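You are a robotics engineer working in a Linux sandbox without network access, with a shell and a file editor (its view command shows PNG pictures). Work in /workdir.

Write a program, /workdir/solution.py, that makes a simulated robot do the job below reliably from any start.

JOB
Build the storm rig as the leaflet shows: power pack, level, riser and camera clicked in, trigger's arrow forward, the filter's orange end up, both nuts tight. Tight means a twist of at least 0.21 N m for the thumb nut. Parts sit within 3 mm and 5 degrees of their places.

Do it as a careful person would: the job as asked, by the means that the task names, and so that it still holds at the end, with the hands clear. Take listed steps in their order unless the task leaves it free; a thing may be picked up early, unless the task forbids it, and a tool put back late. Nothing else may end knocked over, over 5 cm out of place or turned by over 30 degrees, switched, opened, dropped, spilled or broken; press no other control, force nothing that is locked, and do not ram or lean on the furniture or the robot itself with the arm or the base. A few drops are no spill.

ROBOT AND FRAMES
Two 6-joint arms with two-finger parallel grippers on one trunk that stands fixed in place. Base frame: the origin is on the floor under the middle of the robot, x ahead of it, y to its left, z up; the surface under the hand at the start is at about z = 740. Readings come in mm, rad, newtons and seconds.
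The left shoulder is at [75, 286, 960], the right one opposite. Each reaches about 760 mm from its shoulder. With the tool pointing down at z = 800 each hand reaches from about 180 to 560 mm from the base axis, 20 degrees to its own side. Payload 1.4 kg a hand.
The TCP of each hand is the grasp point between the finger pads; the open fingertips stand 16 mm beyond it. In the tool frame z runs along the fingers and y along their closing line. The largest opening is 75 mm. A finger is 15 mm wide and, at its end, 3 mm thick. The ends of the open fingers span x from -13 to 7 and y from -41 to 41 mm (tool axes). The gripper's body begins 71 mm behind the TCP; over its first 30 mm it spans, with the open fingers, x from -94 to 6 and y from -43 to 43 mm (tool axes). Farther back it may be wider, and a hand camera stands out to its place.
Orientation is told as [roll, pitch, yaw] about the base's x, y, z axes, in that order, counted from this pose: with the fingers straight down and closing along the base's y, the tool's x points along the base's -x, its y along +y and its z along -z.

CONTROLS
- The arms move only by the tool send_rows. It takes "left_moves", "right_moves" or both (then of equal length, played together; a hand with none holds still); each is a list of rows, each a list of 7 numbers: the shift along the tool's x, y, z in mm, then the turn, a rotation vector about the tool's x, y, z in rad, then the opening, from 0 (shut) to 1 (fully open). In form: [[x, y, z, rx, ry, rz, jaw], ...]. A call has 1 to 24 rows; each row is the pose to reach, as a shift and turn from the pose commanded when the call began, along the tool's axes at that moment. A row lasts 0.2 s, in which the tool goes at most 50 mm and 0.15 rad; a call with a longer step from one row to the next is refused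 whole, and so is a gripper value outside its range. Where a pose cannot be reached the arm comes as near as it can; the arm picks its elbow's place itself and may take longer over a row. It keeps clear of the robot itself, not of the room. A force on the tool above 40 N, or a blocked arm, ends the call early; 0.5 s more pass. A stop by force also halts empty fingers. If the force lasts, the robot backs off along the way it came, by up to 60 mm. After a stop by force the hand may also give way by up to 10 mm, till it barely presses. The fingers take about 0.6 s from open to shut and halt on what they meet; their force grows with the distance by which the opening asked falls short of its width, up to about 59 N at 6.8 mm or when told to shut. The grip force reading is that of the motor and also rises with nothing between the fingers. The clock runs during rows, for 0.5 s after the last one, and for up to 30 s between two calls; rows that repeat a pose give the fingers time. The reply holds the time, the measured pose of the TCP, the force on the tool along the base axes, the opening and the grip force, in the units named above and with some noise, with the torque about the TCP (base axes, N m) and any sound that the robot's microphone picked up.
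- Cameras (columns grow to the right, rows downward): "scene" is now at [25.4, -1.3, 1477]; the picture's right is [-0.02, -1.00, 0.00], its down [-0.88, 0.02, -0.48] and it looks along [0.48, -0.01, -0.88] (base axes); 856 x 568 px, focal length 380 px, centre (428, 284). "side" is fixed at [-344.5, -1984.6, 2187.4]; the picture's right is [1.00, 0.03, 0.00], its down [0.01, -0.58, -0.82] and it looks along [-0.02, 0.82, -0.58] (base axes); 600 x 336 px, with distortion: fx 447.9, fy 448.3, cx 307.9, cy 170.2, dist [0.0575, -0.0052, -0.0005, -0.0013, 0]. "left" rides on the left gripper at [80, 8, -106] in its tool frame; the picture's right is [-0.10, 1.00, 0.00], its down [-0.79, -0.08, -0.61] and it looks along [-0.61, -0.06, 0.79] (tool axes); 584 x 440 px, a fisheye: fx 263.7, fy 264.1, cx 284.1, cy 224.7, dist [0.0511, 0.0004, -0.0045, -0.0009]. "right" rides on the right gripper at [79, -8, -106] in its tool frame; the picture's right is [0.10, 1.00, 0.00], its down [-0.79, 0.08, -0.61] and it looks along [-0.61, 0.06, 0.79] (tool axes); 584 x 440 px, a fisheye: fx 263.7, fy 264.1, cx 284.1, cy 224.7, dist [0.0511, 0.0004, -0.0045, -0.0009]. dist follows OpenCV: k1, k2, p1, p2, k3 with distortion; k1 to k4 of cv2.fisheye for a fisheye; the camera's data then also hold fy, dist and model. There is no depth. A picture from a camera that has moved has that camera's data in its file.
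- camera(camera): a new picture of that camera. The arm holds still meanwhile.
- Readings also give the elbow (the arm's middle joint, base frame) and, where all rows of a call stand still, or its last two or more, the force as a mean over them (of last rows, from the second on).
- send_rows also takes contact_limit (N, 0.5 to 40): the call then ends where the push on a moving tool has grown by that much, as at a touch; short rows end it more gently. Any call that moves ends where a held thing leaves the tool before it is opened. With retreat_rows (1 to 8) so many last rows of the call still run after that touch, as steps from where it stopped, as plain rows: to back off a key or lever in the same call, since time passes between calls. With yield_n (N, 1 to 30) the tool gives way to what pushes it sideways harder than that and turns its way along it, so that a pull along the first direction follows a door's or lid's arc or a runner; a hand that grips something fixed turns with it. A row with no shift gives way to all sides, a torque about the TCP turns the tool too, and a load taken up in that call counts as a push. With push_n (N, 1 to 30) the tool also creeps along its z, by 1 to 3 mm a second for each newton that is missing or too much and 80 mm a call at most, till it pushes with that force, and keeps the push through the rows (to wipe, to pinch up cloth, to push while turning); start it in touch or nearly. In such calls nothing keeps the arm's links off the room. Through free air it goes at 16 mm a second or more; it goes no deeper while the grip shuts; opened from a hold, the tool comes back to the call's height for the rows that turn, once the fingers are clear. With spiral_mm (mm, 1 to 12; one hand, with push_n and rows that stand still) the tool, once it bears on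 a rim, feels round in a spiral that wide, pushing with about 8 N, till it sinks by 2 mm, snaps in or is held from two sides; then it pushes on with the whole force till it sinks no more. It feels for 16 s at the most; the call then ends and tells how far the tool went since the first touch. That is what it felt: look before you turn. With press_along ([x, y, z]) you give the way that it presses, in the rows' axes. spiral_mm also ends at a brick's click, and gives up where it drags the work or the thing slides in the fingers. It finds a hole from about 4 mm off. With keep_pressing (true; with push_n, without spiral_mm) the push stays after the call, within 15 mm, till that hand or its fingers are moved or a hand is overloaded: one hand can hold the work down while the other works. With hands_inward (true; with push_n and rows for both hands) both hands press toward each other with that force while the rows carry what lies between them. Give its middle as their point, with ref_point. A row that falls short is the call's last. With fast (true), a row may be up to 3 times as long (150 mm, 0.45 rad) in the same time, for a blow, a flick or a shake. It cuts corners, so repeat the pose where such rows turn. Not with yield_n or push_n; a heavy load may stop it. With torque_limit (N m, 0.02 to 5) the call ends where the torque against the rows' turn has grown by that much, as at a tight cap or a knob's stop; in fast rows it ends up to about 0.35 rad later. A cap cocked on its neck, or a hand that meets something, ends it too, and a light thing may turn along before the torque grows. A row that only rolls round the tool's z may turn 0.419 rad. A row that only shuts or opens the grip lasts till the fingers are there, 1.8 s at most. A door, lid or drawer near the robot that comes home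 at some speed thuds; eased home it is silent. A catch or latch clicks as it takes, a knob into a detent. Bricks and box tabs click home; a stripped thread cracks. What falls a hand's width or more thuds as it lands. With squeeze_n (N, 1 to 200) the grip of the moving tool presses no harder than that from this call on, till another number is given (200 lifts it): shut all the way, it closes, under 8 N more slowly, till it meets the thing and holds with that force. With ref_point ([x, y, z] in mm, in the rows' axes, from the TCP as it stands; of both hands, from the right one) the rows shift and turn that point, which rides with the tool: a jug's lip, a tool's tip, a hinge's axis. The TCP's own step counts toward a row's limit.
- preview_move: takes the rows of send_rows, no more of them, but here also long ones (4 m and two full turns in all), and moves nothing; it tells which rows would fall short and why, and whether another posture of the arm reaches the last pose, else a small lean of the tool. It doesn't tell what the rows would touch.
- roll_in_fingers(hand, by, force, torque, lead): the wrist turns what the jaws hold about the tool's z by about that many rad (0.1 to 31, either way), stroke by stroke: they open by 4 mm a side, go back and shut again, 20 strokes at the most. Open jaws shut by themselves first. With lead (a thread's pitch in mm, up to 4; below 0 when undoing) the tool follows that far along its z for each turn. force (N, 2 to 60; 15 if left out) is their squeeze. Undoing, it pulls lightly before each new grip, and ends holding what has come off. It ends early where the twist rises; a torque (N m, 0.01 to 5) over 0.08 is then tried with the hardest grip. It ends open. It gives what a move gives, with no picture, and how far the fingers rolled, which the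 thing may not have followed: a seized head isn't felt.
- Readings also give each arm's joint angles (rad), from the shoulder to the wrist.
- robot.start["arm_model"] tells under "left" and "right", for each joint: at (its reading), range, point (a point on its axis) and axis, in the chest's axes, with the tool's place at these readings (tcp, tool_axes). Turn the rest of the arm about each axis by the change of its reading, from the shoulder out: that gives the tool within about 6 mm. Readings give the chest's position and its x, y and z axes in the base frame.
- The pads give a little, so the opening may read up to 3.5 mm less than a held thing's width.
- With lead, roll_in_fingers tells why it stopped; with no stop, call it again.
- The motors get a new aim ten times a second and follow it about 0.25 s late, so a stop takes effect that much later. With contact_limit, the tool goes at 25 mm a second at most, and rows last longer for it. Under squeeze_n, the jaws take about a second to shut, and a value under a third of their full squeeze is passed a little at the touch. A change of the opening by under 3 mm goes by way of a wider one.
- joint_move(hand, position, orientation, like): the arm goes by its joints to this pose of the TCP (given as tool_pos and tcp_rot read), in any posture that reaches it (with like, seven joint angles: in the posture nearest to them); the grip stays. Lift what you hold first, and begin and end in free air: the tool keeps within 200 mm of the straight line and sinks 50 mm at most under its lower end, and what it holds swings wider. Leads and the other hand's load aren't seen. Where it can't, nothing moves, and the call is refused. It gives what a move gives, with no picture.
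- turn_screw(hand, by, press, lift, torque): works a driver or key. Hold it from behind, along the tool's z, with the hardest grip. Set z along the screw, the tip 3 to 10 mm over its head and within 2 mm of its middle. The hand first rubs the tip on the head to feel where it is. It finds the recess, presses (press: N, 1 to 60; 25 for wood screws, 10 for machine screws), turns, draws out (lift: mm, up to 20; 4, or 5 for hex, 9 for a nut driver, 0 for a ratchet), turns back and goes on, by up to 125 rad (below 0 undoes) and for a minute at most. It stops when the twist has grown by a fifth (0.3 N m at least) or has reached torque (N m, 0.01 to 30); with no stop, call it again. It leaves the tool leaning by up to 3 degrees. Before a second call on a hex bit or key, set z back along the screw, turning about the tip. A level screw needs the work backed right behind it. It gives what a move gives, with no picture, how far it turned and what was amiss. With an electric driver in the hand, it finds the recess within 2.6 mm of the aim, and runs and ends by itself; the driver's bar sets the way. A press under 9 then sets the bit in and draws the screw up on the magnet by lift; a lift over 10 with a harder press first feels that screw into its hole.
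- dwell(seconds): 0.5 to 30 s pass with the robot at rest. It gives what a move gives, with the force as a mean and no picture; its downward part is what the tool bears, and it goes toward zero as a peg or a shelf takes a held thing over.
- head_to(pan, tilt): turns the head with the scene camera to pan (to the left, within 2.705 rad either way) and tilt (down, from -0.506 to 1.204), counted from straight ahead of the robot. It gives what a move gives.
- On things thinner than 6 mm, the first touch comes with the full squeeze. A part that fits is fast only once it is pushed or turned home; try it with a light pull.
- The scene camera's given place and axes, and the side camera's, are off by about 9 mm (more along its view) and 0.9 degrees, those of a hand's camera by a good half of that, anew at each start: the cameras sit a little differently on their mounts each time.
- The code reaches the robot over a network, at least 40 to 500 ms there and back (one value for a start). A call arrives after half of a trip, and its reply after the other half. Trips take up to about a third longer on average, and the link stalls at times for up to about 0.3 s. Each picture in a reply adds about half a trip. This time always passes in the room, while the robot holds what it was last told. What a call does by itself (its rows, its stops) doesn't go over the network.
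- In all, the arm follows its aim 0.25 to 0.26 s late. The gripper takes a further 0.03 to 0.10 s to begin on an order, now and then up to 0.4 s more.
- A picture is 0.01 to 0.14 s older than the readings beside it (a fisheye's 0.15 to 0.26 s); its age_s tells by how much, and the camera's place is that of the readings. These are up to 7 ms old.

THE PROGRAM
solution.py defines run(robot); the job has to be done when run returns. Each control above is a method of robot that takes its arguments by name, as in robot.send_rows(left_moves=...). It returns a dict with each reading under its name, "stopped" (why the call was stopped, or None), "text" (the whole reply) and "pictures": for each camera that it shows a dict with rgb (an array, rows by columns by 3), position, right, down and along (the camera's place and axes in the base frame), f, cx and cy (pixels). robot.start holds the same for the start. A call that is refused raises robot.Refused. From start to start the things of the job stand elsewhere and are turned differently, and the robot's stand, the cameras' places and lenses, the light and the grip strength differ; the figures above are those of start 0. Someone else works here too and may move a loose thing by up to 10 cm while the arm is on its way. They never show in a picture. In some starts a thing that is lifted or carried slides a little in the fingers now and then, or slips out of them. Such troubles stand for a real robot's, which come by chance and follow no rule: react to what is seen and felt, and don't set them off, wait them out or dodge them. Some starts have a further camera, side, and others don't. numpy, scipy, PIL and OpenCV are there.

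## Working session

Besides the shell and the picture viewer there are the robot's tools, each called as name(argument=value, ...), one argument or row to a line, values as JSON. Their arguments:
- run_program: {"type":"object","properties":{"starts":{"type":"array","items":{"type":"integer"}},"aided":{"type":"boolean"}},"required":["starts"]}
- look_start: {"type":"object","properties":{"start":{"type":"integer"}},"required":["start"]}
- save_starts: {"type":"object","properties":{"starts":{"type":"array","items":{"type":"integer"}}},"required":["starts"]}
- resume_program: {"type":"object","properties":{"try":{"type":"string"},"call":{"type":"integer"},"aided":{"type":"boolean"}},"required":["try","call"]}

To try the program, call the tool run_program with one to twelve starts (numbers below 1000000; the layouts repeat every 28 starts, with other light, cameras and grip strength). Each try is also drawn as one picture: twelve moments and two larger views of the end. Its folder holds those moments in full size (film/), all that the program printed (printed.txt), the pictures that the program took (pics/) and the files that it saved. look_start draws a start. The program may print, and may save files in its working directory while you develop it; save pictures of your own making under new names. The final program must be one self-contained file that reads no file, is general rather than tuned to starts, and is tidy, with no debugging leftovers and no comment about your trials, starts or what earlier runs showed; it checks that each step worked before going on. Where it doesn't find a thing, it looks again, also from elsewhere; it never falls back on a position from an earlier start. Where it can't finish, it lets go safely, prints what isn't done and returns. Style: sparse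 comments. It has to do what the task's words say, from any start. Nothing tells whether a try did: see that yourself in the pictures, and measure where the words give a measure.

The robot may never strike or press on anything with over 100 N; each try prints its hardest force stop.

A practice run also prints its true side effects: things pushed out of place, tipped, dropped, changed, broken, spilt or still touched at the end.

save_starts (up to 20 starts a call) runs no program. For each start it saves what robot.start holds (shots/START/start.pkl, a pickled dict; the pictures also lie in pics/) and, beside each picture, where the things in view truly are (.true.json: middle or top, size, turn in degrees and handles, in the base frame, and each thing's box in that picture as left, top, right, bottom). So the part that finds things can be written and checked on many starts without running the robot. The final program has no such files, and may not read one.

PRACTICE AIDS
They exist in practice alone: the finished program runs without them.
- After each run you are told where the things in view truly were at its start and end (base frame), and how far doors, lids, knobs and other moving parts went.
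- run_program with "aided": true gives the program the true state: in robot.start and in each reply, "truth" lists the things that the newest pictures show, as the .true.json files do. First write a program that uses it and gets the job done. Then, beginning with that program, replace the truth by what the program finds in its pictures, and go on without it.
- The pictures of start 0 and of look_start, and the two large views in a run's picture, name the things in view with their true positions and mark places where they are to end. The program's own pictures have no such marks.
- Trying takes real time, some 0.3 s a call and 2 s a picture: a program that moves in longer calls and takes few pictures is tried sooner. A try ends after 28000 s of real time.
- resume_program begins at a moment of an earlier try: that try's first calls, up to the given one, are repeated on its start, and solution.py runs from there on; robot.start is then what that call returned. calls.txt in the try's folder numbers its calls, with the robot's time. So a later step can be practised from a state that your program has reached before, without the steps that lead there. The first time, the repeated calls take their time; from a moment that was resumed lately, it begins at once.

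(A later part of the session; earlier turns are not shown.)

run_program(
  starts=[212,213,214,215,216,217,218,219,220,221,222,223],
  aided=false,
)

```text
start 212: the program ran to its end; ended at 1862 s after 853 calls; force stops 0; side effects: none; picture: runs/046_start212/film.png
truly, at the start (base frame, mm): ground plate middle [359.0, -117.0, 760.0], turned -90.0 degrees; lightning trigger middle [505.0, -459.0, 755.0], turned 55.0 degrees; filter holder middle [357.0, -587.0, 781.0], turned 4.0 degrees; square dark filter middle [364.0, -480.0, 782.0], turned -90.0 degrees; tall graduated filter middle [405.0, -480.0, 795.0], turned -90.0 degrees; round weight middle [448.0, 172.0, 748.0], turned -117.0 degrees; round weight middle [506.0, 76.0, 748.0], turned 159.0 degrees; roof post middle [455.0, 320.0, 847.0], turned -90.0 degrees; roof post middle [455.0, 250.0, 847.0], turned -90.0 degrees; rain roof middle [281.0, 266.0, 752.0], turned 76.0 degrees; camera riser middle [476.0, -364.0, 766.0], turned -41.0 degrees; power pack middle [514.0, -23.0, 760.0], turned -108.0 degrees; bubble level middle [230.0, -207.0, 750.0], turned -31.0 degrees; silver camera middle [304.0, -329.0, 788.0], turned 11.0 degrees; thumb nut middle [207.0, -136.0, 747.0], turned -41.0 degrees; thumb nut middle [523.0, -209.0, 747.0], turned 64.0 degrees
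truly, at the end (base frame, mm): ground plate middle [329.0, -54.0, 760.0], turned -76.0 degrees; lightning trigger middle [336.0, -53.0, 901.0], turned -76.0 degrees; filter holder middle [248.0, -74.0, 838.0], turned -76.0 degrees; square dark filter middle [249.0, -74.0, 838.0], turned 104.0 degrees; tall graduated filter middle [240.0, -76.0, 850.0], turned 104.0 degrees; round weight middle [358.0, 47.0, 757.0], turned -104.0 degrees; round weight middle [401.0, -131.0, 757.0], turned 90.0 degrees; roof post middle [333.0, -153.0, 851.0], turned -168.0 degrees; roof post middle [287.0, 36.0, 851.0], turned -168.0 degrees; rain roof middle [310.0, -59.0, 947.0], turned -76.0 degrees; camera riser middle [322.0, -58.0, 775.0], turned -76.0 degrees; power pack middle [385.0, -41.0, 769.0], turned -76.0 degrees; bubble level middle [288.0, -155.0, 759.0], turned -79.0 degrees; silver camera middle [304.0, -60.0, 843.0], turned -76.0 degrees; thumb nut middle [333.0, -153.0, 945.0], turned -116.0 degrees; thumb nut middle [287.0, 36.0, 945.0], turned 95.0 degrees
Setback: no bubble level is in sight.
Setback: the filter holder slipped out of the fingers.
The storm rig is built.

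start 213: the program ran to its end; ended at 1640 s after 353 calls; force stops 0; side effects: rig riser on the floor; picture: runs/046_start213/film.png
truly, at the start (base frame, mm): ground plate middle [463.0, -132.0, 760.0], turned -98.0 degrees; lightning trigger middle [362.0, -385.0, 755.0], turned 22.0 degrees; filter holder middle [698.0, -578.0, 781.0], turned -67.0 degrees; square dark filter middle [514.0, -530.0, 782.0], turned -90.0 degrees; tall graduated filter middle [555.0, -530.0, 795.0], turned -90.0 degrees; round weight middle [656.0, -65.0, 748.0], turned -161.0 degrees; round weight middle [611.0, 63.0, 748.0], turned 27.0 degrees; roof post middle [605.0, 270.0, 847.0], turned -90.0 degrees; roof post middle [605.0, 200.0, 847.0], turned -90.0 degrees; rain roof middle [480.0, 274.0, 752.0], turned -97.0 degrees; camera riser middle [435.0, -566.0, 766.0], turned 177.0 degrees; power pack middle [654.0, -306.0, 760.0], turned -7.0 degrees; bubble level middle [408.0, -457.0, 750.0], turned -166.0 degrees; silver camera middle [510.0, -372.0, 788.0], turned 85.0 degrees; thumb nut middle [441.0, 63.0, 747.0], turned 176.0 degrees; thumb nut middle [328.0, -129.0, 747.0], turned 103.0 degrees
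truly, at the end (base frame, mm): ground plate middle [395.0, 1.0, 760.0], turned -90.0 degrees; lightning trigger middle [362.0, -385.0, 755.0], turned 22.0 degrees; filter holder middle [698.0, -578.0, 781.0], turned -67.0 degrees; square dark filter middle [514.0, -530.0, 782.0], turned -90.0 degrees; tall graduated filter middle [555.0, -530.0, 795.0], turned -90.0 degrees; round weight middle [446.0, -91.0, 757.0], turned -81.0 degrees; round weight middle [447.0, 94.0, 757.0], turned -53.0 degrees; roof post middle [605.0, 270.0, 847.0], turned -90.0 degrees; roof post middle [605.0, 200.0, 847.0], turned -90.0 degrees; rain roof middle [480.0, 274.0, 752.0], turned -97.0 degrees; camera riser middle [-198.0, -635.0, 24.0], turned 33.0 degrees; power pack middle [453.0, 1.0, 769.0], turned -90.0 degrees; bubble level middle [330.0, -86.0, 759.0], turned -114.0 degrees; silver camera middle [510.0, -372.0, 788.0], turned 85.0 degrees; thumb nut middle [357.0, 393.0, 747.0], turned 78.0 degrees; thumb nut middle [383.0, -678.0, 747.0], turned -51.0 degrees
Setback: the ground plate slipped out of the fingers.
Setback: the bubble level does not stand as expected.
Setback: the camera riser slipped out of the fingers.
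Setback: no camera riser is in sight.
Setback: no camera riser is in sight.
Setback: no camera riser is in sight.
Setback: no camera riser is in sight.
Setback: no camera riser is in sight.
Setback: no camera riser is in sight.
Setback: no camera riser is in sight.
Setback: no camera riser is in sight.
Setback: no camera riser is in sight.
Setback: no camera riser is in sight.
Setback: no camera riser is in sight.
Stopped: too many setbacks.
Not done: camera riser, silver camera, lightning trigger, filter holder, square dark filter, tall graduated filter, roof post, roof post, rain roof, thumb nut, thumb nut.

start 214: the program ran to its end; ended at 1813 s after 816 calls; force stops 0; side effects: none; picture: runs/046_start214/film.png
truly, at the start (base frame, mm): ground plate middle [401.0, -171.0, 760.0], turned -67.0 degrees; lightning trigger middle [518.0, -430.0, 755.0], turned 4.0 degrees; filter holder middle [368.0, -619.0, 781.0], turned 11.0 degrees; square dark filter middle [414.0, -530.0, 782.0], turned -90.0 degrees; tall graduated filter middle [455.0, -530.0, 795.0], turned -90.0 degrees; round weight middle [603.0, -146.0, 748.0], turned -169.0 degrees; round weight middle [612.0, 230.0, 748.0], turned -165.0 degrees; roof post middle [505.0, 270.0, 847.0], turned -90.0 degrees; roof post middle [505.0, 200.0, 847.0], turned -90.0 degrees; rain roof middle [355.0, 223.0, 752.0], turned -2.0 degrees; camera riser middle [282.0, -377.0, 766.0], turned 47.0 degrees; power pack middle [604.0, -278.0, 760.0], turned 160.0 degrees; bubble level middle [285.0, 65.0, 750.0], turned 165.0 degrees; silver camera middle [413.0, -415.0, 788.0], turned -9.0 degrees; thumb nut middle [540.0, 65.0, 747.0], turned 172.0 degrees; thumb nut middle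 [345.0, 71.0, 747.0], turned -20.0 degrees
truly, at the end (base frame, mm): ground plate middle [327.0, -116.0, 760.0], turned -75.0 degrees; lightning trigger middle [335.0, -115.0, 901.0], turned -74.0 degrees; filter holder middle [246.0, -138.0, 838.0], turned -75.0 degrees; square dark filter middle [247.0, -137.0, 838.0], turned 105.0 degrees; tall graduated filter middle [239.0, -140.0, 850.0], turned 105.0 degrees; round weight middle [401.0, -191.0, 757.0], turned 142.0 degrees; round weight middle [353.0, -14.0, 757.0], turned -79.0 degrees; roof post middle [283.0, -28.0, 851.0], turned -167.0 degrees; roof post middle [333.0, -215.0, 851.0], turned -166.0 degrees; rain roof middle [307.0, -121.0, 947.0], turned -75.0 degrees; camera riser middle [320.0, -120.0, 775.0], turned -75.0 degrees; power pack middle [383.0, -101.0, 769.0], turned -75.0 degrees; bubble level middle [288.0, -218.0, 759.0], turned 121.0 degrees; silver camera middle [302.0, -123.0, 843.0], turned -75.0 degrees; thumb nut middle [283.0, -28.0, 945.0], turned -113.0 degrees; thumb nut middle [333.0, -215.0, 945.0], turned 77.0 degrees
Setback: the power pack slipped out of the fingers.
Setback: the power pack does not stand as expected.
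Setback: the filter holder slipped out of the fingers.
The storm rig is built.

start 215: the program ran to its end; ended at 1581 s after 724 calls; force stops 0; side effects: none; picture: runs/046_start215/film.png
truly, at the start (base frame, mm): ground plate middle [324.0, -294.0, 760.0], turned 93.0 degrees; lightning trigger middle [210.0, -804.0, 755.0], turned -42.0 degrees; filter holder middle [478.0, -659.0, 781.0], turned -32.0 degrees; square dark filter middle [364.0, -680.0, 782.0], turned -90.0 degrees; tall graduated filter middle [405.0, -680.0, 795.0], turned -90.0 degrees; round weight middle [492.0, -43.0, 748.0], turned -68.0 degrees; round weight middle [666.0, -89.0, 748.0], turned -91.0 degrees; roof post middle [455.0, 120.0, 847.0], turned -90.0 degrees; roof post middle [455.0, 50.0, 847.0], turned -90.0 degrees; rain roof middle [302.0, 97.0, 752.0], turned -76.0 degrees; camera riser middle [267.0, -507.0, 766.0], turned -107.0 degrees; power pack middle [555.0, -481.0, 760.0], turned -128.0 degrees; bubble level middle [496.0, -277.0, 750.0], turned -76.0 degrees; silver camera middle [398.0, -528.0, 788.0], turned -14.0 degrees; thumb nut middle [197.0, -393.0, 747.0], turned -2.0 degrees; thumb nut middle [564.0, -299.0, 747.0], turned -44.0 degrees
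truly, at the end (base frame, mm): ground plate middle [322.0, -178.0, 760.0], turned 92.0 degrees; lightning trigger middle [314.0, -178.0, 901.0], turned 91.0 degrees; filter holder middle [405.0, -176.0, 838.0], turned 92.0 degrees; square dark filter middle [404.0, -175.0, 838.0], turned 92.0 degrees; tall graduated filter middle [413.0, -175.0, 850.0], turned 92.0 degrees; round weight middle [273.0, -272.0, 757.0], turned -25.0 degrees; round weight middle [266.0, -89.0, 757.0], turned -5.0 degrees; roof post middle [345.0, -275.0, 851.0], turned -90.0 degrees; roof post middle [338.0, -81.0, 851.0], turned -180.0 degrees; rain roof middle [342.0, -177.0, 947.0], turned -88.0 degrees; camera riser middle [329.0, -176.0, 775.0], turned 92.0 degrees; power pack middle [264.0, -180.0, 769.0], turned 92.0 degrees; bubble level middle [382.0, -88.0, 759.0], turned 173.0 degrees; silver camera middle [348.0, -178.0, 843.0], turned 92.0 degrees; thumb nut middle [338.0, -81.0, 945.0], turned -92.0 degrees; thumb nut middle [345.0, -275.0, 945.0], turned -44.0 degrees
Setback: the bubble level does not stand as expected.
The storm rig is built.

start 216: the program ran to its end; ended at 1677 s after 525 calls; force stops 0; side effects: none; picture: runs/046_start216/film.png
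truly, at the start (base frame, mm): ground plate middle [405.0, 0.0, 760.0], turned -90.0 degrees; lightning trigger middle [624.0, -148.0, 755.0], turned 80.0 degrees; filter holder middle [387.0, -513.0, 781.0], turned 41.0 degrees; square dark filter middle [414.0, -380.0, 782.0], turned -90.0 degrees; tall graduated filter middle [455.0, -380.0, 795.0], turned -90.0 degrees; round weight middle [719.0, 203.0, 748.0], turned -7.0 degrees; round weight middle [559.0, 110.0, 748.0], turned 173.0 degrees; roof post middle [505.0, 420.0, 847.0], turned -90.0 degrees; roof post middle [505.0, 350.0, 847.0], turned -90.0 degrees; rain roof middle [339.0, 290.0, 752.0], turned -106.0 degrees; camera riser middle [413.0, -225.0, 766.0], turned 133.0 degrees; power pack middle [564.0, -29.0, 760.0], turned 48.0 degrees; bubble level middle [256.0, -158.0, 750.0], turned 36.0 degrees; silver camera middle [559.0, -271.0, 788.0], turned 169.0 degrees; thumb nut middle [272.0, 85.0, 747.0], turned 84.0 degrees; thumb nut middle [242.0, -33.0, 747.0], turned 38.0 degrees
truly, at the end (base frame, mm): ground plate middle [388.0, -15.0, 760.0], turned -90.0 degrees; lightning trigger middle [204.0, -16.0, 824.0], turned -88.0 degrees; filter holder middle [219.0, -47.0, 57.0], turned -105.0 degrees; square dark filter middle [228.0, -49.0, 56.0], turned 75.0 degrees; tall graduated filter middle [455.0, -380.0, 795.0], turned -90.0 degrees; round weight middle [440.0, -106.0, 757.0], turned 15.0 degrees; round weight middle [441.0, 78.0, 757.0], turned -100.0 degrees; roof post middle [505.0, 420.0, 847.0], turned -90.0 degrees; roof post middle [505.0, 350.0, 847.0], turned -90.0 degrees; rain roof middle [339.0, 290.0, 752.0], turned -106.0 degrees; camera riser middle [331.0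, -15.0, 810.0], turned -88.0 degrees; power pack middle [446.0, -15.0, 769.0], turned -90.0 degrees; bubble level middle [324.0, -102.0, 759.0], turned 64.0 degrees; silver camera middle [263.0, -15.0, 792.0], turned -88.0 degrees; thumb nut middle [284.0, -422.0, 747.0], turned 61.0 degrees; thumb nut middle [484.0, 529.0, 747.0], turned 104.0 degrees
Setback: the right arm fell short of its way.
Setback: the camera and its riser do not click in again.
Setback: the camera and its riser do not click in again.
Setback: the camera and its riser do not click in again.
Setback: the camera and its riser do not click in again.
Setback: the camera and its riser do not click in again.
Setback: the camera and its riser do not click in again.
Setback: the camera and its riser do not click in again.
Setback: the camera and its riser do not click in again.
Setback: the camera and its riser do not click in again.
Setback: the camera and its riser do not click in again.
Setback: the camera and its riser do not click in again.
Stopped: too many setbacks.
Not done: square dark filter, tall graduated filter, roof post, roof post, rain roof, thumb nut, thumb nut.

start 217: the program ran to its end; ended at 1678 s after 778 calls; force stops 0; side effects: none; picture: runs/046_start217/film.png
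truly, at the start (base frame, mm): ground plate middle [359.0, -131.0, 760.0], turned -92.0 degrees; lightning trigger middle [201.0, -315.0, 755.0], turned -31.0 degrees; filter holder middle [241.0, -569.0, 781.0], turned -96.0 degrees; square dark filter middle [364.0, -530.0, 782.0], turned -90.0 degrees; tall graduated filter middle [405.0, -530.0, 795.0], turned -90.0 degrees; round weight middle [644.0, 190.0, 748.0], turned -95.0 degrees; round weight middle [475.0, 55.0, 748.0], turned -105.0 degrees; roof post middle [455.0, 270.0, 847.0], turned -90.0 degrees; roof post middle [455.0, 200.0, 847.0], turned -90.0 degrees; rain roof middle [299.0, 221.0, 752.0], turned -107.0 degrees; camera riser middle [333.0, -334.0, 766.0], turned 180.0 degrees; power pack middle [513.0, -67.0, 760.0], turned 143.0 degrees; bubble level middle [261.0, -340.0, 750.0], turned 91.0 degrees; silver camera middle [492.0, -378.0, 788.0], turned 156.0 degrees; thumb nut middle [236.0, 13.0, 747.0], turned -68.0 degrees; thumb nut middle [226.0, -170.0, 747.0], turned 111.0 degrees
truly, at the end (base frame, mm): ground plate middle [369.0, -51.0, 760.0], turned -75.0 degrees; lightning trigger middle [376.0, -49.0, 901.0], turned -75.0 degrees; filter holder middle [288.0, -72.0, 838.0], turned -75.0 degrees; square dark filter middle [289.0, -71.0, 838.0], turned 105.0 degrees; tall graduated filter middle [280.0, -74.0, 850.0], turned 105.0 degrees; round weight middle [395.0, 52.0, 757.0], turned 168.0 degrees; roof post middle [324.0, 38.0, 851.0], turned -167.0 degrees; roof post middle [375.0, -150.0, 851.0], turned -166.0 degrees; rain roof middle [349.0, -57.0, 947.0], turned -75.0 degrees; camera riser middle [362.0, -55.0, 775.0], turned -75.0 degrees; power pack middle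 [425.0, -36.0, 769.0], turned -74.0 degrees; bubble level middle [330.0, -152.0, 759.0], turned -157.0 degrees; silver camera middle [344.0, -57.0, 843.0], turned -75.0 degrees; thumb nut middle [375.0, -150.0, 945.0], turned -177.0 degrees; thumb nut middle [324.0, 38.0, 945.0], turned 117.0 degrees
Setback: the power pack does not stand as expected.
The storm rig is built.

start 218: the program ran to its end; ended at 1951 s after 799 calls; force stops 0; side effects: none; picture: runs/046_start218/film.png
truly, at the start (base frame, mm): ground plate middle [427.0, -275.0, 760.0], turned -97.0 degrees; lightning trigger middle [332.0, -648.0, 755.0], turned -120.0 degrees; filter holder middle [545.0, -636.0, 781.0], turned 114.0 degrees; square dark filter middle [414.0, -630.0, 782.0], turned -90.0 degrees; tall graduated filter middle [455.0, -630.0, 795.0], turned -90.0 degrees; round weight middle [506.0, 25.0, 748.0], turned 151.0 degrees; round weight middle [610.0, 186.0, 748.0], turned 135.0 degrees; roof post middle [505.0, 170.0, 847.0], turned -90.0 degrees; roof post middle [505.0, 100.0, 847.0], turned -90.0 degrees; rain roof middle [331.0, 95.0, 752.0], turned -100.0 degrees; camera riser middle [545.0, -494.0, 766.0], turned 161.0 degrees; power pack middle [261.0, -239.0, 760.0], turned -136.0 degrees; bubble level middle [570.0, -326.0, 750.0], turned 149.0 degrees; silver camera middle [408.0, -507.0, 788.0], turned 15.0 degrees; thumb nut middle [564.0, -92.0, 747.0], turned -103.0 degrees; thumb nut middle [293.0, -155.0, 747.0], turned -102.0 degrees
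truly, at the end (base frame, mm): ground plate middle [316.0, -193.0, 760.0], turned -96.0 degrees; lightning trigger middle [322.0, -191.0, 906.0], turned -96.0 degrees; filter holder middle [232.0, -184.0, 838.0], turned -96.0 degrees; square dark filter middle [234.0, -184.0, 838.0], turned 83.0 degrees; tall graduated filter middle [225.0, -183.0, 850.0], turned 84.0 degrees; round weight middle [377.0, -107.0, 757.0], turned 123.0 degrees; round weight middle [358.0, -290.0, 757.0], turned 137.0 degrees; roof post middle [286.0, -287.0, 851.0], turned 173.0 degrees; roof post middle [306.0, -94.0, 851.0], turned 172.0 degrees; rain roof middle [296.0, -191.0, 947.0], turned -95.0 degrees; camera riser middle [308.0, -194.0, 775.0], turned -97.0 degrees; power pack middle [373.0, -199.0, 769.0], turned -96.0 degrees; bubble level middle [243.0, -274.0, 759.0], turned -140.0 degrees; silver camera middle [290.0, -190.0, 843.0], turned -96.0 degrees; thumb nut middle [306.0, -94.0, 945.0], turned 91.0 degrees; thumb nut middle [286.0, -287.0, 945.0], turned 174.0 degrees
Setback: the camera riser slipped out of the fingers.
The storm rig is built.

start 219: the program ran to its end; ended at 1836 s after 790 calls; force stops 0; side effects: none; picture: runs/046_start219/film.png
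truly, at the start (base frame, mm): ground plate middle [427.0, -69.0, 760.0], turned -87.0 degrees; lightning trigger middle [278.0, -424.0, 755.0], turned 151.0 degrees; filter holder middle [273.0, -511.0, 781.0], turned -104.0 degrees; square dark filter middle [414.0, -480.0, 782.0], turned -90.0 degrees; tall graduated filter middle [455.0, -480.0, 795.0], turned -90.0 degrees; round weight middle [593.0, 120.0, 748.0], turned -138.0 degrees; round weight middle [595.0, -130.0, 748.0], turned 51.0 degrees; roof post middle [505.0, 320.0, 847.0], turned -90.0 degrees; roof post middle [505.0, 250.0, 847.0], turned -90.0 degrees; rain roof middle [340.0, 265.0, 752.0], turned 16.0 degrees; camera riser middle [261.0, -235.0, 766.0], turned -46.0 degrees; power pack middle [525.0, -356.0, 760.0], turned 91.0 degrees; bubble level middle [264.0, -333.0, 750.0], turned -62.0 degrees; silver camera middle [399.0, -320.0, 788.0], turned 32.0 degrees; thumb nut middle [255.0, -61.0, 747.0], turned -8.0 degrees; thumb nut middle [239.0, -136.0, 747.0], turned 48.0 degrees
truly, at the end (base frame, mm): ground plate middle [366.0, -37.0, 760.0], turned -86.0 degrees; lightning trigger middle [373.0, -37.0, 901.0], turned -87.0 degrees; filter holder middle [282.0, -42.0, 838.0], turned -86.0 degrees; square dark filter middle [283.0, -42.0, 838.0], turned 94.0 degrees; tall graduated filter middle [274.0, -42.0, 850.0], turned 94.0 degrees; round weight middle [423.0, -125.0, 757.0], turned 180.0 degrees; round weight middle [412.0, 58.0, 757.0], turned 96.0 degrees; roof post middle [352.0, -135.0, 851.0], turned -178.0 degrees; roof post middle [340.0, 59.0, 851.0], turned -178.0 degrees; rain roof middle [346.0, -39.0, 947.0], turned -87.0 degrees; camera riser middle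 [358.0, -39.0, 775.0], turned -86.0 degrees; power pack middle [424.0, -33.0, 769.0], turned -86.0 degrees; bubble level middle [307.0, -129.0, 759.0], turned 26.0 degrees; silver camera middle [340.0, -38.0, 843.0], turned -86.0 degrees; thumb nut middle [340.0, 59.0, 945.0], turned 94.0 degrees; thumb nut middle [353.0, -135.0, 945.0], turned -140.0 degrees
Setback: the bubble level does not stand as expected.
The storm rig is built.

start 220: the program ran to its end; ended at 1698 s after 813 calls; force stops 0; side effects: none; picture: runs/046_start220/film.png
truly, at the start (base frame, mm): ground plate middle [419.0, -38.0, 760.0], turned -91.0 degrees; lightning trigger middle [388.0, -371.0, 755.0], turned -56.0 degrees; filter holder middle [377.0, -468.0, 781.0], turned -124.0 degrees; square dark filter middle [464.0, -430.0, 782.0], turned -90.0 degrees; tall graduated filter middle [505.0, -430.0, 795.0], turned -90.0 degrees; round weight middle [652.0, -49.0, 748.0], turned 64.0 degrees; round weight middle [712.0, 186.0, 748.0], turned -24.0 degrees; roof post middle [555.0, 370.0, 847.0], turned -90.0 degrees; roof post middle [555.0, 300.0, 847.0], turned -90.0 degrees; rain roof middle [381.0, 289.0, 752.0], turned 123.0 degrees; camera riser middle [403.0, -252.0, 766.0], turned 41.0 degrees; power pack middle [676.0, -391.0, 760.0], turned -2.0 degrees; bubble level middle [329.0, -213.0, 750.0], turned 72.0 degrees; silver camera middle [575.0, -268.0, 788.0], turned 35.0 degrees; thumb nut middle [370.0, 121.0, 747.0], turned -2.0 degrees; thumb nut middle [313.0, -418.0, 747.0], turned 180.0 degrees
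truly, at the end (base frame, mm): ground plate middle [346.0, 3.0, 760.0], turned -89.0 degrees; lightning trigger middle [353.0, 3.0, 901.0], turned -88.0 degrees; filter holder middle [262.0, 1.0, 838.0], turned -89.0 degrees; square dark filter middle [263.0, 1.0, 838.0], turned 91.0 degrees; tall graduated filter middle [254.0, 2.0, 850.0], turned 91.0 degrees; round weight middle [396.0, 97.0, 757.0], turned 53.0 degrees; round weight middle [400.0, -87.0, 757.0], turned -13.0 degrees; roof post middle [328.0, -94.0, 851.0], turned 180.0 degrees; roof post middle [324.0, 100.0, 851.0], turned 179.0 degrees; rain roof middle [326.0, 2.0, 947.0], turned 92.0 degrees; camera riser middle [338.0, 1.0, 775.0], turned -88.0 degrees; power pack middle [404.0, 5.0, 769.0], turned -89.0 degrees; bubble level middle [284.0, -86.0, 759.0], turned 74.0 degrees; silver camera middle [320.0, 3.0, 843.0], turned -89.0 degrees; thumb nut middle [324.0, 100.0, 945.0], turned 112.0 degrees; thumb nut middle [328.0, -94.0, 945.0], turned 73.0 degrees
Setback: the round weight does not stand as expected.
The storm rig is built.

start 221: the program ran to its end; ended at 1686 s after 758 calls; force stops 0; side effects: none; picture: runs/046_start221/film.png
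truly, at the start (base frame, mm): ground plate middle [355.0, -122.0, 760.0], turned -92.0 degrees; lightning trigger middle [500.0, -584.0, 755.0], turned -98.0 degrees; filter holder middle [284.0, -440.0, 781.0], turned 64.0 degrees; square dark filter middle [364.0, -480.0, 782.0], turned -90.0 degrees; tall graduated filter middle [405.0, -480.0, 795.0], turned -90.0 degrees; round weight middle [566.0, 120.0, 748.0], turned 133.0 degrees; round weight middle [451.0, 426.0, 748.0], turned 15.0 degrees; roof post middle [455.0, 320.0, 847.0], turned -90.0 degrees; roof post middle [455.0, 250.0, 847.0], turned -90.0 degrees; rain roof middle [316.0, 189.0, 752.0], turned -92.0 degrees; camera riser middle [301.0, -334.0, 766.0], turned 180.0 degrees; power pack middle [516.0, -95.0, 760.0], turned -40.0 degrees; bubble level middle [242.0, -364.0, 750.0], turned -60.0 degrees; silver camera middle [504.0, -376.0, 788.0], turned 35.0 degrees; thumb nut middle [218.0, 4.0, 747.0], turned -162.0 degrees; thumb nut middle [469.0, 43.0, 747.0], turned -169.0 degrees
truly, at the end (base frame, mm): ground plate middle [331.0, -101.0, 760.0], turned -92.0 degrees; lightning trigger middle [339.0, -102.0, 901.0], turned -91.0 degrees; filter holder middle [248.0, -99.0, 838.0], turned -92.0 degrees; square dark filter middle [249.0, -99.0, 838.0], turned 88.0 degrees; tall graduated filter middle [240.0, -99.0, 850.0], turned 88.0 degrees; round weight middle [387.0, -11.0, 757.0], turned -9.0 degrees; round weight middle [381.0, -196.0, 757.0], turned -45.0 degrees; roof post middle [308.0, -198.0, 851.0], turned 176.0 degrees; roof post middle [314.0, -4.0, 851.0], turned 177.0 degrees; rain roof middle [311.0, -101.0, 947.0], turned -92.0 degrees; camera riser middle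 [323.0, -103.0, 775.0], turned -91.0 degrees; power pack middle [389.0, -103.0, 769.0], turned -92.0 degrees; bubble level middle [265.0, -187.0, 759.0], turned -77.0 degrees; silver camera middle [305.0, -101.0, 843.0], turned -92.0 degrees; thumb nut middle [314.0, -3.0, 945.0], turned 132.0 degrees; thumb nut middle [307.0, -198.0, 945.0], turned 160.0 degrees
Setback: the round weight does not stand as expected.
Setback: the camera riser slipped out of the fingers.
The storm rig is built.

start 222: the program ran to its end; ended at 1671 s after 799 calls; force stops 0; side effects: none; picture: runs/046_start222/film.png
truly, at the start (base frame, mm): ground plate middle [517.0, -157.0, 760.0], turned -87.0 degrees; lightning trigger middle [377.0, -445.0, 755.0], turned -172.0 degrees; filter holder middle [592.0, -645.0, 781.0], turned -134.0 degrees; square dark filter middle [514.0, -530.0, 782.0], turned -90.0 degrees; tall graduated filter middle [555.0, -530.0, 795.0], turned -90.0 degrees; round weight middle [710.0, 161.0, 748.0], turned 112.0 degrees; round weight middle [443.0, 40.0, 748.0], turned 129.0 degrees; roof post middle [605.0, 270.0, 847.0], turned -90.0 degrees; roof post middle [605.0, 200.0, 847.0], turned -90.0 degrees; rain roof middle [441.0, 216.0, 752.0], turned 28.0 degrees; camera riser middle [737.0, -513.0, 766.0], turned -23.0 degrees; power pack middle [370.0, -327.0, 760.0], turned -76.0 degrees; bubble level middle [340.0, 20.0, 750.0], turned 4.0 degrees; silver camera middle [548.0, -400.0, 788.0], turned -86.0 degrees; thumb nut middle [658.0, -51.0, 747.0], turned 44.0 degrees; thumb nut middle [361.0, -188.0, 747.0], turned 115.0 degrees
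truly, at the end (base frame, mm): ground plate middle [387.0, -139.0, 760.0], turned -90.0 degrees; lightning trigger middle [395.0, -138.0, 901.0], turned -90.0 degrees; filter holder middle [303.0, -139.0, 838.0], turned -90.0 degrees; square dark filter middle [305.0, -139.0, 838.0], turned 90.0 degrees; tall graduated filter middle [295.0, -139.0, 850.0], turned 90.0 degrees; round weight middle [440.0, -230.0, 757.0], turned 146.0 degrees; round weight middle [439.0, -47.0, 757.0], turned 40.0 degrees; roof post middle [368.0, -236.0, 851.0], turned 179.0 degrees; roof post middle [367.0, -42.0, 851.0], turned 178.0 degrees; rain roof middle [368.0, -138.0, 947.0], turned -89.0 degrees; camera riser middle [379.0, -141.0, 775.0], turned -90.0 degrees; power pack middle [445.0, -139.0, 769.0], turned -90.0 degrees; bubble level middle [324.0, -227.0, 759.0], turned -51.0 degrees; silver camera middle [361.0, -139.0, 843.0], turned -90.0 degrees; thumb nut middle [367.0, -42.0, 945.0], turned -68.0 degrees; thumb nut middle [368.0, -236.0, 945.0], turned 12.0 degrees
Setback: the left arm cannot reach there.
The storm rig is built.

start 223: the program ran to its end; ended at 1683 s after 833 calls; force stops 0; side effects: none; picture: runs/046_start223/film.png
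truly, at the start (base frame, mm): ground plate middle [539.0, -139.0, 760.0], turned -87.0 degrees; lightning trigger middle [369.0, -410.0, 755.0], turned 5.0 degrees; filter holder middle [548.0, -625.0, 781.0], turned -34.0 degrees; square dark filter middle [514.0, -530.0, 782.0], turned -90.0 degrees; tall graduated filter middle [555.0, -530.0, 795.0], turned -90.0 degrees; round weight middle [717.0, 287.0, 748.0], turned -22.0 degrees; round weight middle [546.0, 71.0, 748.0], turned 121.0 degrees; roof post middle [605.0, 270.0, 847.0], turned -90.0 degrees; roof post middle [605.0, 200.0, 847.0], turned -90.0 degrees; rain roof middle [460.0, 241.0, 752.0], turned -86.0 degrees; camera riser middle [452.0, -539.0, 766.0], turned 168.0 degrees; power pack middle [705.0, -255.0, 760.0], turned 129.0 degrees; bubble level middle [437.0, -350.0, 750.0], turned 146.0 degrees; silver camera middle [592.0, -367.0, 788.0], turned 87.0 degrees; thumb nut middle [378.0, -47.0, 747.0], turned 109.0 degrees; thumb nut middle [381.0, -259.0, 747.0], turned 101.0 degrees
truly, at the end (base frame, mm): ground plate middle [386.0, -43.0, 760.0], turned -89.0 degrees; lightning trigger middle [393.0, -44.0, 901.0], turned -89.0 degrees; filter holder middle [302.0, -44.0, 838.0], turned -89.0 degrees; square dark filter middle [303.0, -44.0, 838.0], turned 91.0 degrees; tall graduated filter middle [294.0, -43.0, 850.0], turned 91.0 degrees; round weight middle [438.0, -135.0, 757.0], turned -8.0 degrees; round weight middle [437.0, 50.0, 757.0], turned -14.0 degrees; roof post middle [367.0, -140.0, 851.0], turned 179.0 degrees; roof post middle [365.0, 54.0, 851.0], turned 179.0 degrees; rain roof middle [366.0, -43.0, 947.0], turned -89.0 degrees; camera riser middle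 [378.0, -45.0, 775.0], turned -89.0 degrees; power pack middle [444.0, -42.0, 769.0], turned -89.0 degrees; bubble level middle [323.0, -132.0, 759.0], turned 174.0 degrees; silver camera middle [360.0, -43.0, 843.0], turned -89.0 degrees; thumb nut middle [367.0, -140.0, 945.0], turned -24.0 degrees; thumb nut middle [365.0, 53.0, 945.0], turned -83.0 degrees
The storm rig is built.
```

```bash
cd /workdir; sed -n '/    # -- fitting/,/    def screw/p' src/j_skills.py; grep -n "^ROOF" -A4 src/c_parts.py; grep -n "def short_of" -A8 src/*.py; grep -n -i "pop\|snap" runs/046_start216/calls.txt | tail -5; ls -la --time-style=full-iso runs/046_start2*/printed.txt | cut -c30-
```

```text
    # -- fitting

    def press(self, arm, direction, force, rows=6, **options):
        along = direction @ arm.T[:3, :3]
        return self.play(arm, [np.eye(4)] * rows, push_n=force, press_along=along.tolist(), **options)

    def slide_in(self, arm, seat):
        """Leads the held part sideways into its seat, rocking it. Force would wedge it or tip the rig."""
        inward = -seat.base.T[:3, :3] @ unit(seat.entry)
        along, across, up = np.array([inward, np.cross(inward, EZ), EZ]) @ arm.T[:3, :3]
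        share, lead, stalls = np.linspace(0.1, 1, 10)[:, None], 0.0, 0
        wave = np.sin(2 * PI * share)
        while stalls < 3 and (short := short_of(seat, arm.held)) > -0.5:
            step = min(short + 7, 11) - lead
            feel = 1.2 * stalls * (wave * across + np.sin(4 * PI * share) * up)
            self.play(arm, twist(np.c_[share * step * along + feel, 0.045 * (short < 15) * wave * across]))
            gone = short - short_of(seat, arm.held)
            lead, stalls = lead + step - gone, stalls + (gone < 1.5)
            self.note('led', short - gone, lead)
        self.play(arm, line(np.eye(4), pose(-0.7 * lead * along), 4))

    def press_home(self, arm, part, clicks):
        """Presses on a part's top with shut fingertips; it then lies flat in its seat."""
        def over(height):
            return backed(pose(apply(part.T, part.kind.top) + height * EZ, turn), FINGER[0, 0])
        turn = arm.T[:3, :3]
        self.set_jaw(arm, 0)
        self.reach(arm, over(20), 3, 12)
        self.look(arm, part)
        self.reach(arm, over(8), 1.5, 8)
        self.straight(arm, over(-4), 3, contact_limit=5)
        for force in (12, 18, 24) if clicks else (8,):
            if not self.clicked():
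                self.press(arm, -EZ, force, 8)
        self.reach(arm, over(30), 6, 10)

    def stir(self, arm, seat):
        """Circles the held roof on its studs. The posts lean along for some millimetres before anything slides."""
        share = np.linspace(0, 1, ROWS + 1)[1:, None]
        loop = np.minimum(1, 8 * np.minimum(share, 1 - share)) * np.c_[np.sin(10 * share), np.cos(10 * share)]
        for radius in (5, 8, 11, 14):
            if short_of(seat, arm.held) < mouth_of(seat, arm.held):
                return
            axes = seat.base.T[:3, :3].T @ arm.told(arm.q)[:3, :3]
            centre = -0.7 * (inv(seat.base.T @ seat.at) @ arm.held.T)[:2, 3] * np.minimum(1, 8 * share)
            self.play(arm, pose((centre + radius * loop) @ axes[:2]), push_n=3, press_along=(-axes[2]).tolist())
            self.note('wiggle', (inv(seat.base.T @ seat.at) @ arm.held.T)[:3, 3], radius)

    def lower_in(self, arm, seat, T):
        """Lowers the held part into its seat, feeling for it if need be. Gives how far short it first touched."""
        down, part = -seat.base.T[:3, 2], arm.held
        self.straight(arm, T, 3, contact_limit=6)
        touch = short_of(seat, part)
        self.note('lowered', (inv(seat.base.T @ seat.at) @ part.T)[:3, 3])
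        if part.kind is ROOF:
            self.stir(arm, seat)
        elif touch > max(mouth_of(seat, part), seat.drop + 3):
            self.press(arm, down, 10 if part.kind.clicks else 8, spiral_mm=3)
            self.note('spiral', (inv(seat.base.T @ seat.at) @ part.T)[:3, 3])
        if not (seat.drop or self.clicked() or short_of(seat, part) > mouth_of(seat, part)):
            self.press(arm, down, 12 if part.kind.clicks else 6, 8)
        return touch

    def engage(self, arm, seat, twin, aside, unsure):
        """One try at working the held part into its seat, aimed `aside` of the middle."""
        kind, (base, at, entry, drop) = arm.held.kind, seat
        depth, out = norm(entry), unit(entry)

        def tool(distance, up=0.0):
            return self.tool_for(arm, base.T @ at @ pose(distance * out + up * EZ + aside) @ twin)
        self.go(arm, tool(depth + HOVER, 10))
        self.catch = None
        self.watch(arm, base, slid=True)
        if unsure:
            self.witness(arm, base)
        # That a long part has slid hardly shows.
        spare = 3.5 * (kind in RACKED)
        for height, within, speed in ((6, 1.5, 8), (3, 0.9, 4)):
            self.reach(arm, tool(depth + height + spare), within, speed, contact_limit=16)
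            if arm.borne and out[2]:
                return arm.regard_slid(short_of(seat, arm.held) - depth)
            self.watch(arm, base)
        self.note('aimed', (inv(base.T @ at) @ arm.held.T)[:3, 3])
        self.reach(arm, tool(depth + 2.5 + spare), 0.9, 4)
        touch = self.lower_in(arm, seat, tool(drop - 2)) if out[2] else self.slide_in(arm, seat)
        self.watch(arm, base)
        self.note('seen', (inv(base.T @ at) @ arm.held.T)[:3, 3])
        if short_of(seat, arm.held) > depth + 1 and out[2]:
            arm.regard_slid(touch - depth)

    def insert(self, arm, seat):
        """Brings the held part into a seat, which lies at `at` in the frame of `base`, and leaves it there."""
        part, (base, at, entry, drop) = arm.held, seat
        twin, out = self.held_twin(seat_costs, arm, base.T @ at, base), unit(entry)
        part.haunts[1:] = [base.T @ at @ pose(share * entry) @ twin for share in (0, 0.5, 1)]
        for attempt in range(4):
            doubts = attempt + arm.failures + (part.kind in RACKED) * (2 - arm.sure) + 2 * (part.kind is ROOF)
            self.engage(arm, seat, twin, np.cross(out, self.rng.normal(size=3)) * 0.5 * (attempt > 1), doubts > 1)
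            short, enough = short_of(seat, part), max(drop + 4, mouth_of(seat, part) * (attempt > 0))
            if self.clicked() or short < enough and aside_of(seat, part) < 8:
                self.set_seated(part, seat)
                self.let_go(arm, distance=NUT_BACK_OFF if part.kind is NUT else BACK_OFF)
                return self.finish(arm, part, seat, short > drop + 3)
            self.reach(arm, pose((norm(entry) + HOVER - short) * base.T[:3, :3] @ out) @ arm.T, 4, 8)
        raise Setback(f'the {part.kind.name} did not go home')

    def set_seated(self, part, seat):
        out, short = unit(seat.entry), short_of(seat, part) * (part.kind is NUT)
        twin = min(part.kind.twins, key=lambda twin: gap(seat.base.T @ seat.at @ twin, part.T)[1])
        part.reset(seat.base, seat.at @ pose(short * out) @ twin, SEAT_SPREAD + 1.5 * np.r_[out, 0, 0, 0])
        part.fallen = False

    def favoured(self, view, part):
        return bool(self.match(view, part).favour(inv(view.camera.T) @ part.T) > -0.3)

    def confirm(self, arm, part, seen):
        """Looks from other sides for a part that hasn't shown in its seat. A filter shows best from the front."""
        eyes, face, verdicts = [arm.camera.T[:3, 3]], -self.plate.T[:3, 1] * (part.kind in FILTERS), [seen]
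        for _ in range(3):
            view = self.visit(self.arms, self.middle(part), (170, 260), eyes, face)
            if view:
                eyes.append(view.camera.T[:3, 3])
                verdicts.append(self.track(view, part) and self.favoured(view, part))
                self.note('confirm', verdicts[-1], self.match(view, part).favour(inv(view.camera.T) @ part.T))
                if verdicts[-1]:
                    return
        if False in verdicts:
            part.lose(fallen=True)
            raise Setback(f'the {part.kind.name} is not in its seat')

    def finish(self, arm, part, seat, doubtful):
        """Checks a part that has been left in its seat, and presses it home if need be."""
        kind, seen = part.kind, self.look(arm, part)[1][part]
        self.note('left', (inv(seat.base.T @ seat.at) @ part.T)[:3, 3], self.catch, seen)
        high = not self.clicked() if kind.clicks else doubtful or seen is False or short_of(seat, part) > 2
        if high and kind.top and seat.entry[2]:
            with contextlib.suppress(Setback):
                self.press_home(arm, part, kind.clicks)
            seen = self.look(arm, part)[1][part]
            self.note('pressed home', (inv(seat.base.T @ seat.at) @ part.T)[:3, 3], self.catch, seen)
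        if kind.clicks and self.clicked():
            return
        if not seen:
            self.confirm(arm, part, seen)
        if kind.clicks or kind is not NUT and short_of(seat, part) > (1.8 if kind is TRIGGER else 3):
            if kind is ROOF:
                part.question()
            raise Setback(f'the {kind.name} is not home')

    # -- screwing

    def twist_on(self, arm, rows):
        return float(np.dot(self.play(arm, rows)[arm.name + '_ft_torque'], -arm.T[:3, 2]))

    def stroke_range(self, arm, nut, seat, grip):
        """The longest run of turns about a nut, clockwise, that the hand has room for."""
        yaws = np.arange(0, -4 * PI, -0.035)
        tools = pose(apply(seat.base.T @ seat.at, THREAD * EZ)) @ spin(2, yaws) @ grip.T
        free = set(roomy(arm, tools, open_for(grip, 5), without(self.layout(nut), nut))[0])
        runs = [list(run) for fits, run in itertools.groupby(range(len(yaws)), free.__contains__) if fits]
        return yaws[max(runs, key=len, default=[])]

    def snug(self, arm, tools, friction):
        """Turns on in small steps while the twist grows. True once the nut is tight."""
        twists = []
        for before, T in itertools.pairwise(arm.told(arm.kin.joints(tools))):
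            twists.append(self.twist_on(arm, [inv(before) @ T] * 2) - friction)
            if len(twists) > 2 and np.mean(twists[-3:]) > TIGHT:
                self.note('snug', np.round(twists, 2).tolist())
                return True
            if len(twists) > 11 and np.mean(twists[-3:]) < 0.06:
                break
        self.note('not snug', np.round(twists, 2).tolist())
        return False

    def screw(self, nut, seat):
145:ROOF = Kind('rain roof', [box(SLATE, 230, 160, (0, 3)), box(BLACK, 69, 13.6, (3, 24), 1.5)]
146-            + [rod(SILVER, 8.5, (97 * s, 0), (2.5, 3.1)) for s in (-1, 1)], 2,
147-            grip((0, 0, 15), [0], 13.6) + grip((0, 0, 16), [PI / 2], 69, 2), entry=18, lift=22, falls=ENDS)
148-NUT = Kind('thumb nut', [rod(RED, 30, (0, 0), (4.5, 14), fillet=0.7, bore=8.4), rod(RED, 16, (0, 0), (0, 4.5)),
149-                         rod(DARK_RED, 8.4, (0, 0), (4.5, 13.7))], 0,
src/j_skills.py:11:def short_of(seat, part):
src/j_skills.py-12-    return (inv(seat.base.T @ seat.at) @ part.T)[:3, 3] @ unit(seat.entry)
src/j_skills.py-13-
src/j_skills.py-14-
src/j_skills.py-15-def aside_of(seat, part):
src/j_skills.py-16-    return norm(np.cross((inv(seat.base.T @ seat.at) @ part.T)[:3, 3], unit(seat.entry)))
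src/j_skills.py-17-
src/j_skills.py-18-
src/j_skills.py-19-def mouth_of(seat, part):
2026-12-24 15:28:29.870909071 +0000 runs/046_start212/printed.txt
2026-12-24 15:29:59.170905060 +0000 runs/046_start213/printed.txt
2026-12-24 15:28:06.766910108 +0000 runs/046_start214/printed.txt
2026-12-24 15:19:55.654932164 +0000 runs/046_start215/printed.txt
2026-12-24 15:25:50.986916206 +0000 runs/046_start216/printed.txt
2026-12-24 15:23:32.642922419 +0000 runs/046_start217/printed.txt
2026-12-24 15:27:49.410910888 +0000 runs/046_start218/printed.txt
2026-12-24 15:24:26.514920000 +0000 runs/046_start219/printed.txt
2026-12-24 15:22:30.101645973 +0000 runs/046_start220/printed.txt
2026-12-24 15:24:37.290919516 +0000 runs/046_start221/printed.txt
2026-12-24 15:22:49.306924365 +0000 runs/046_start222/printed.txt
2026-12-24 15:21:54.006926849 +0000 runs/046_start223/printed.txt
```

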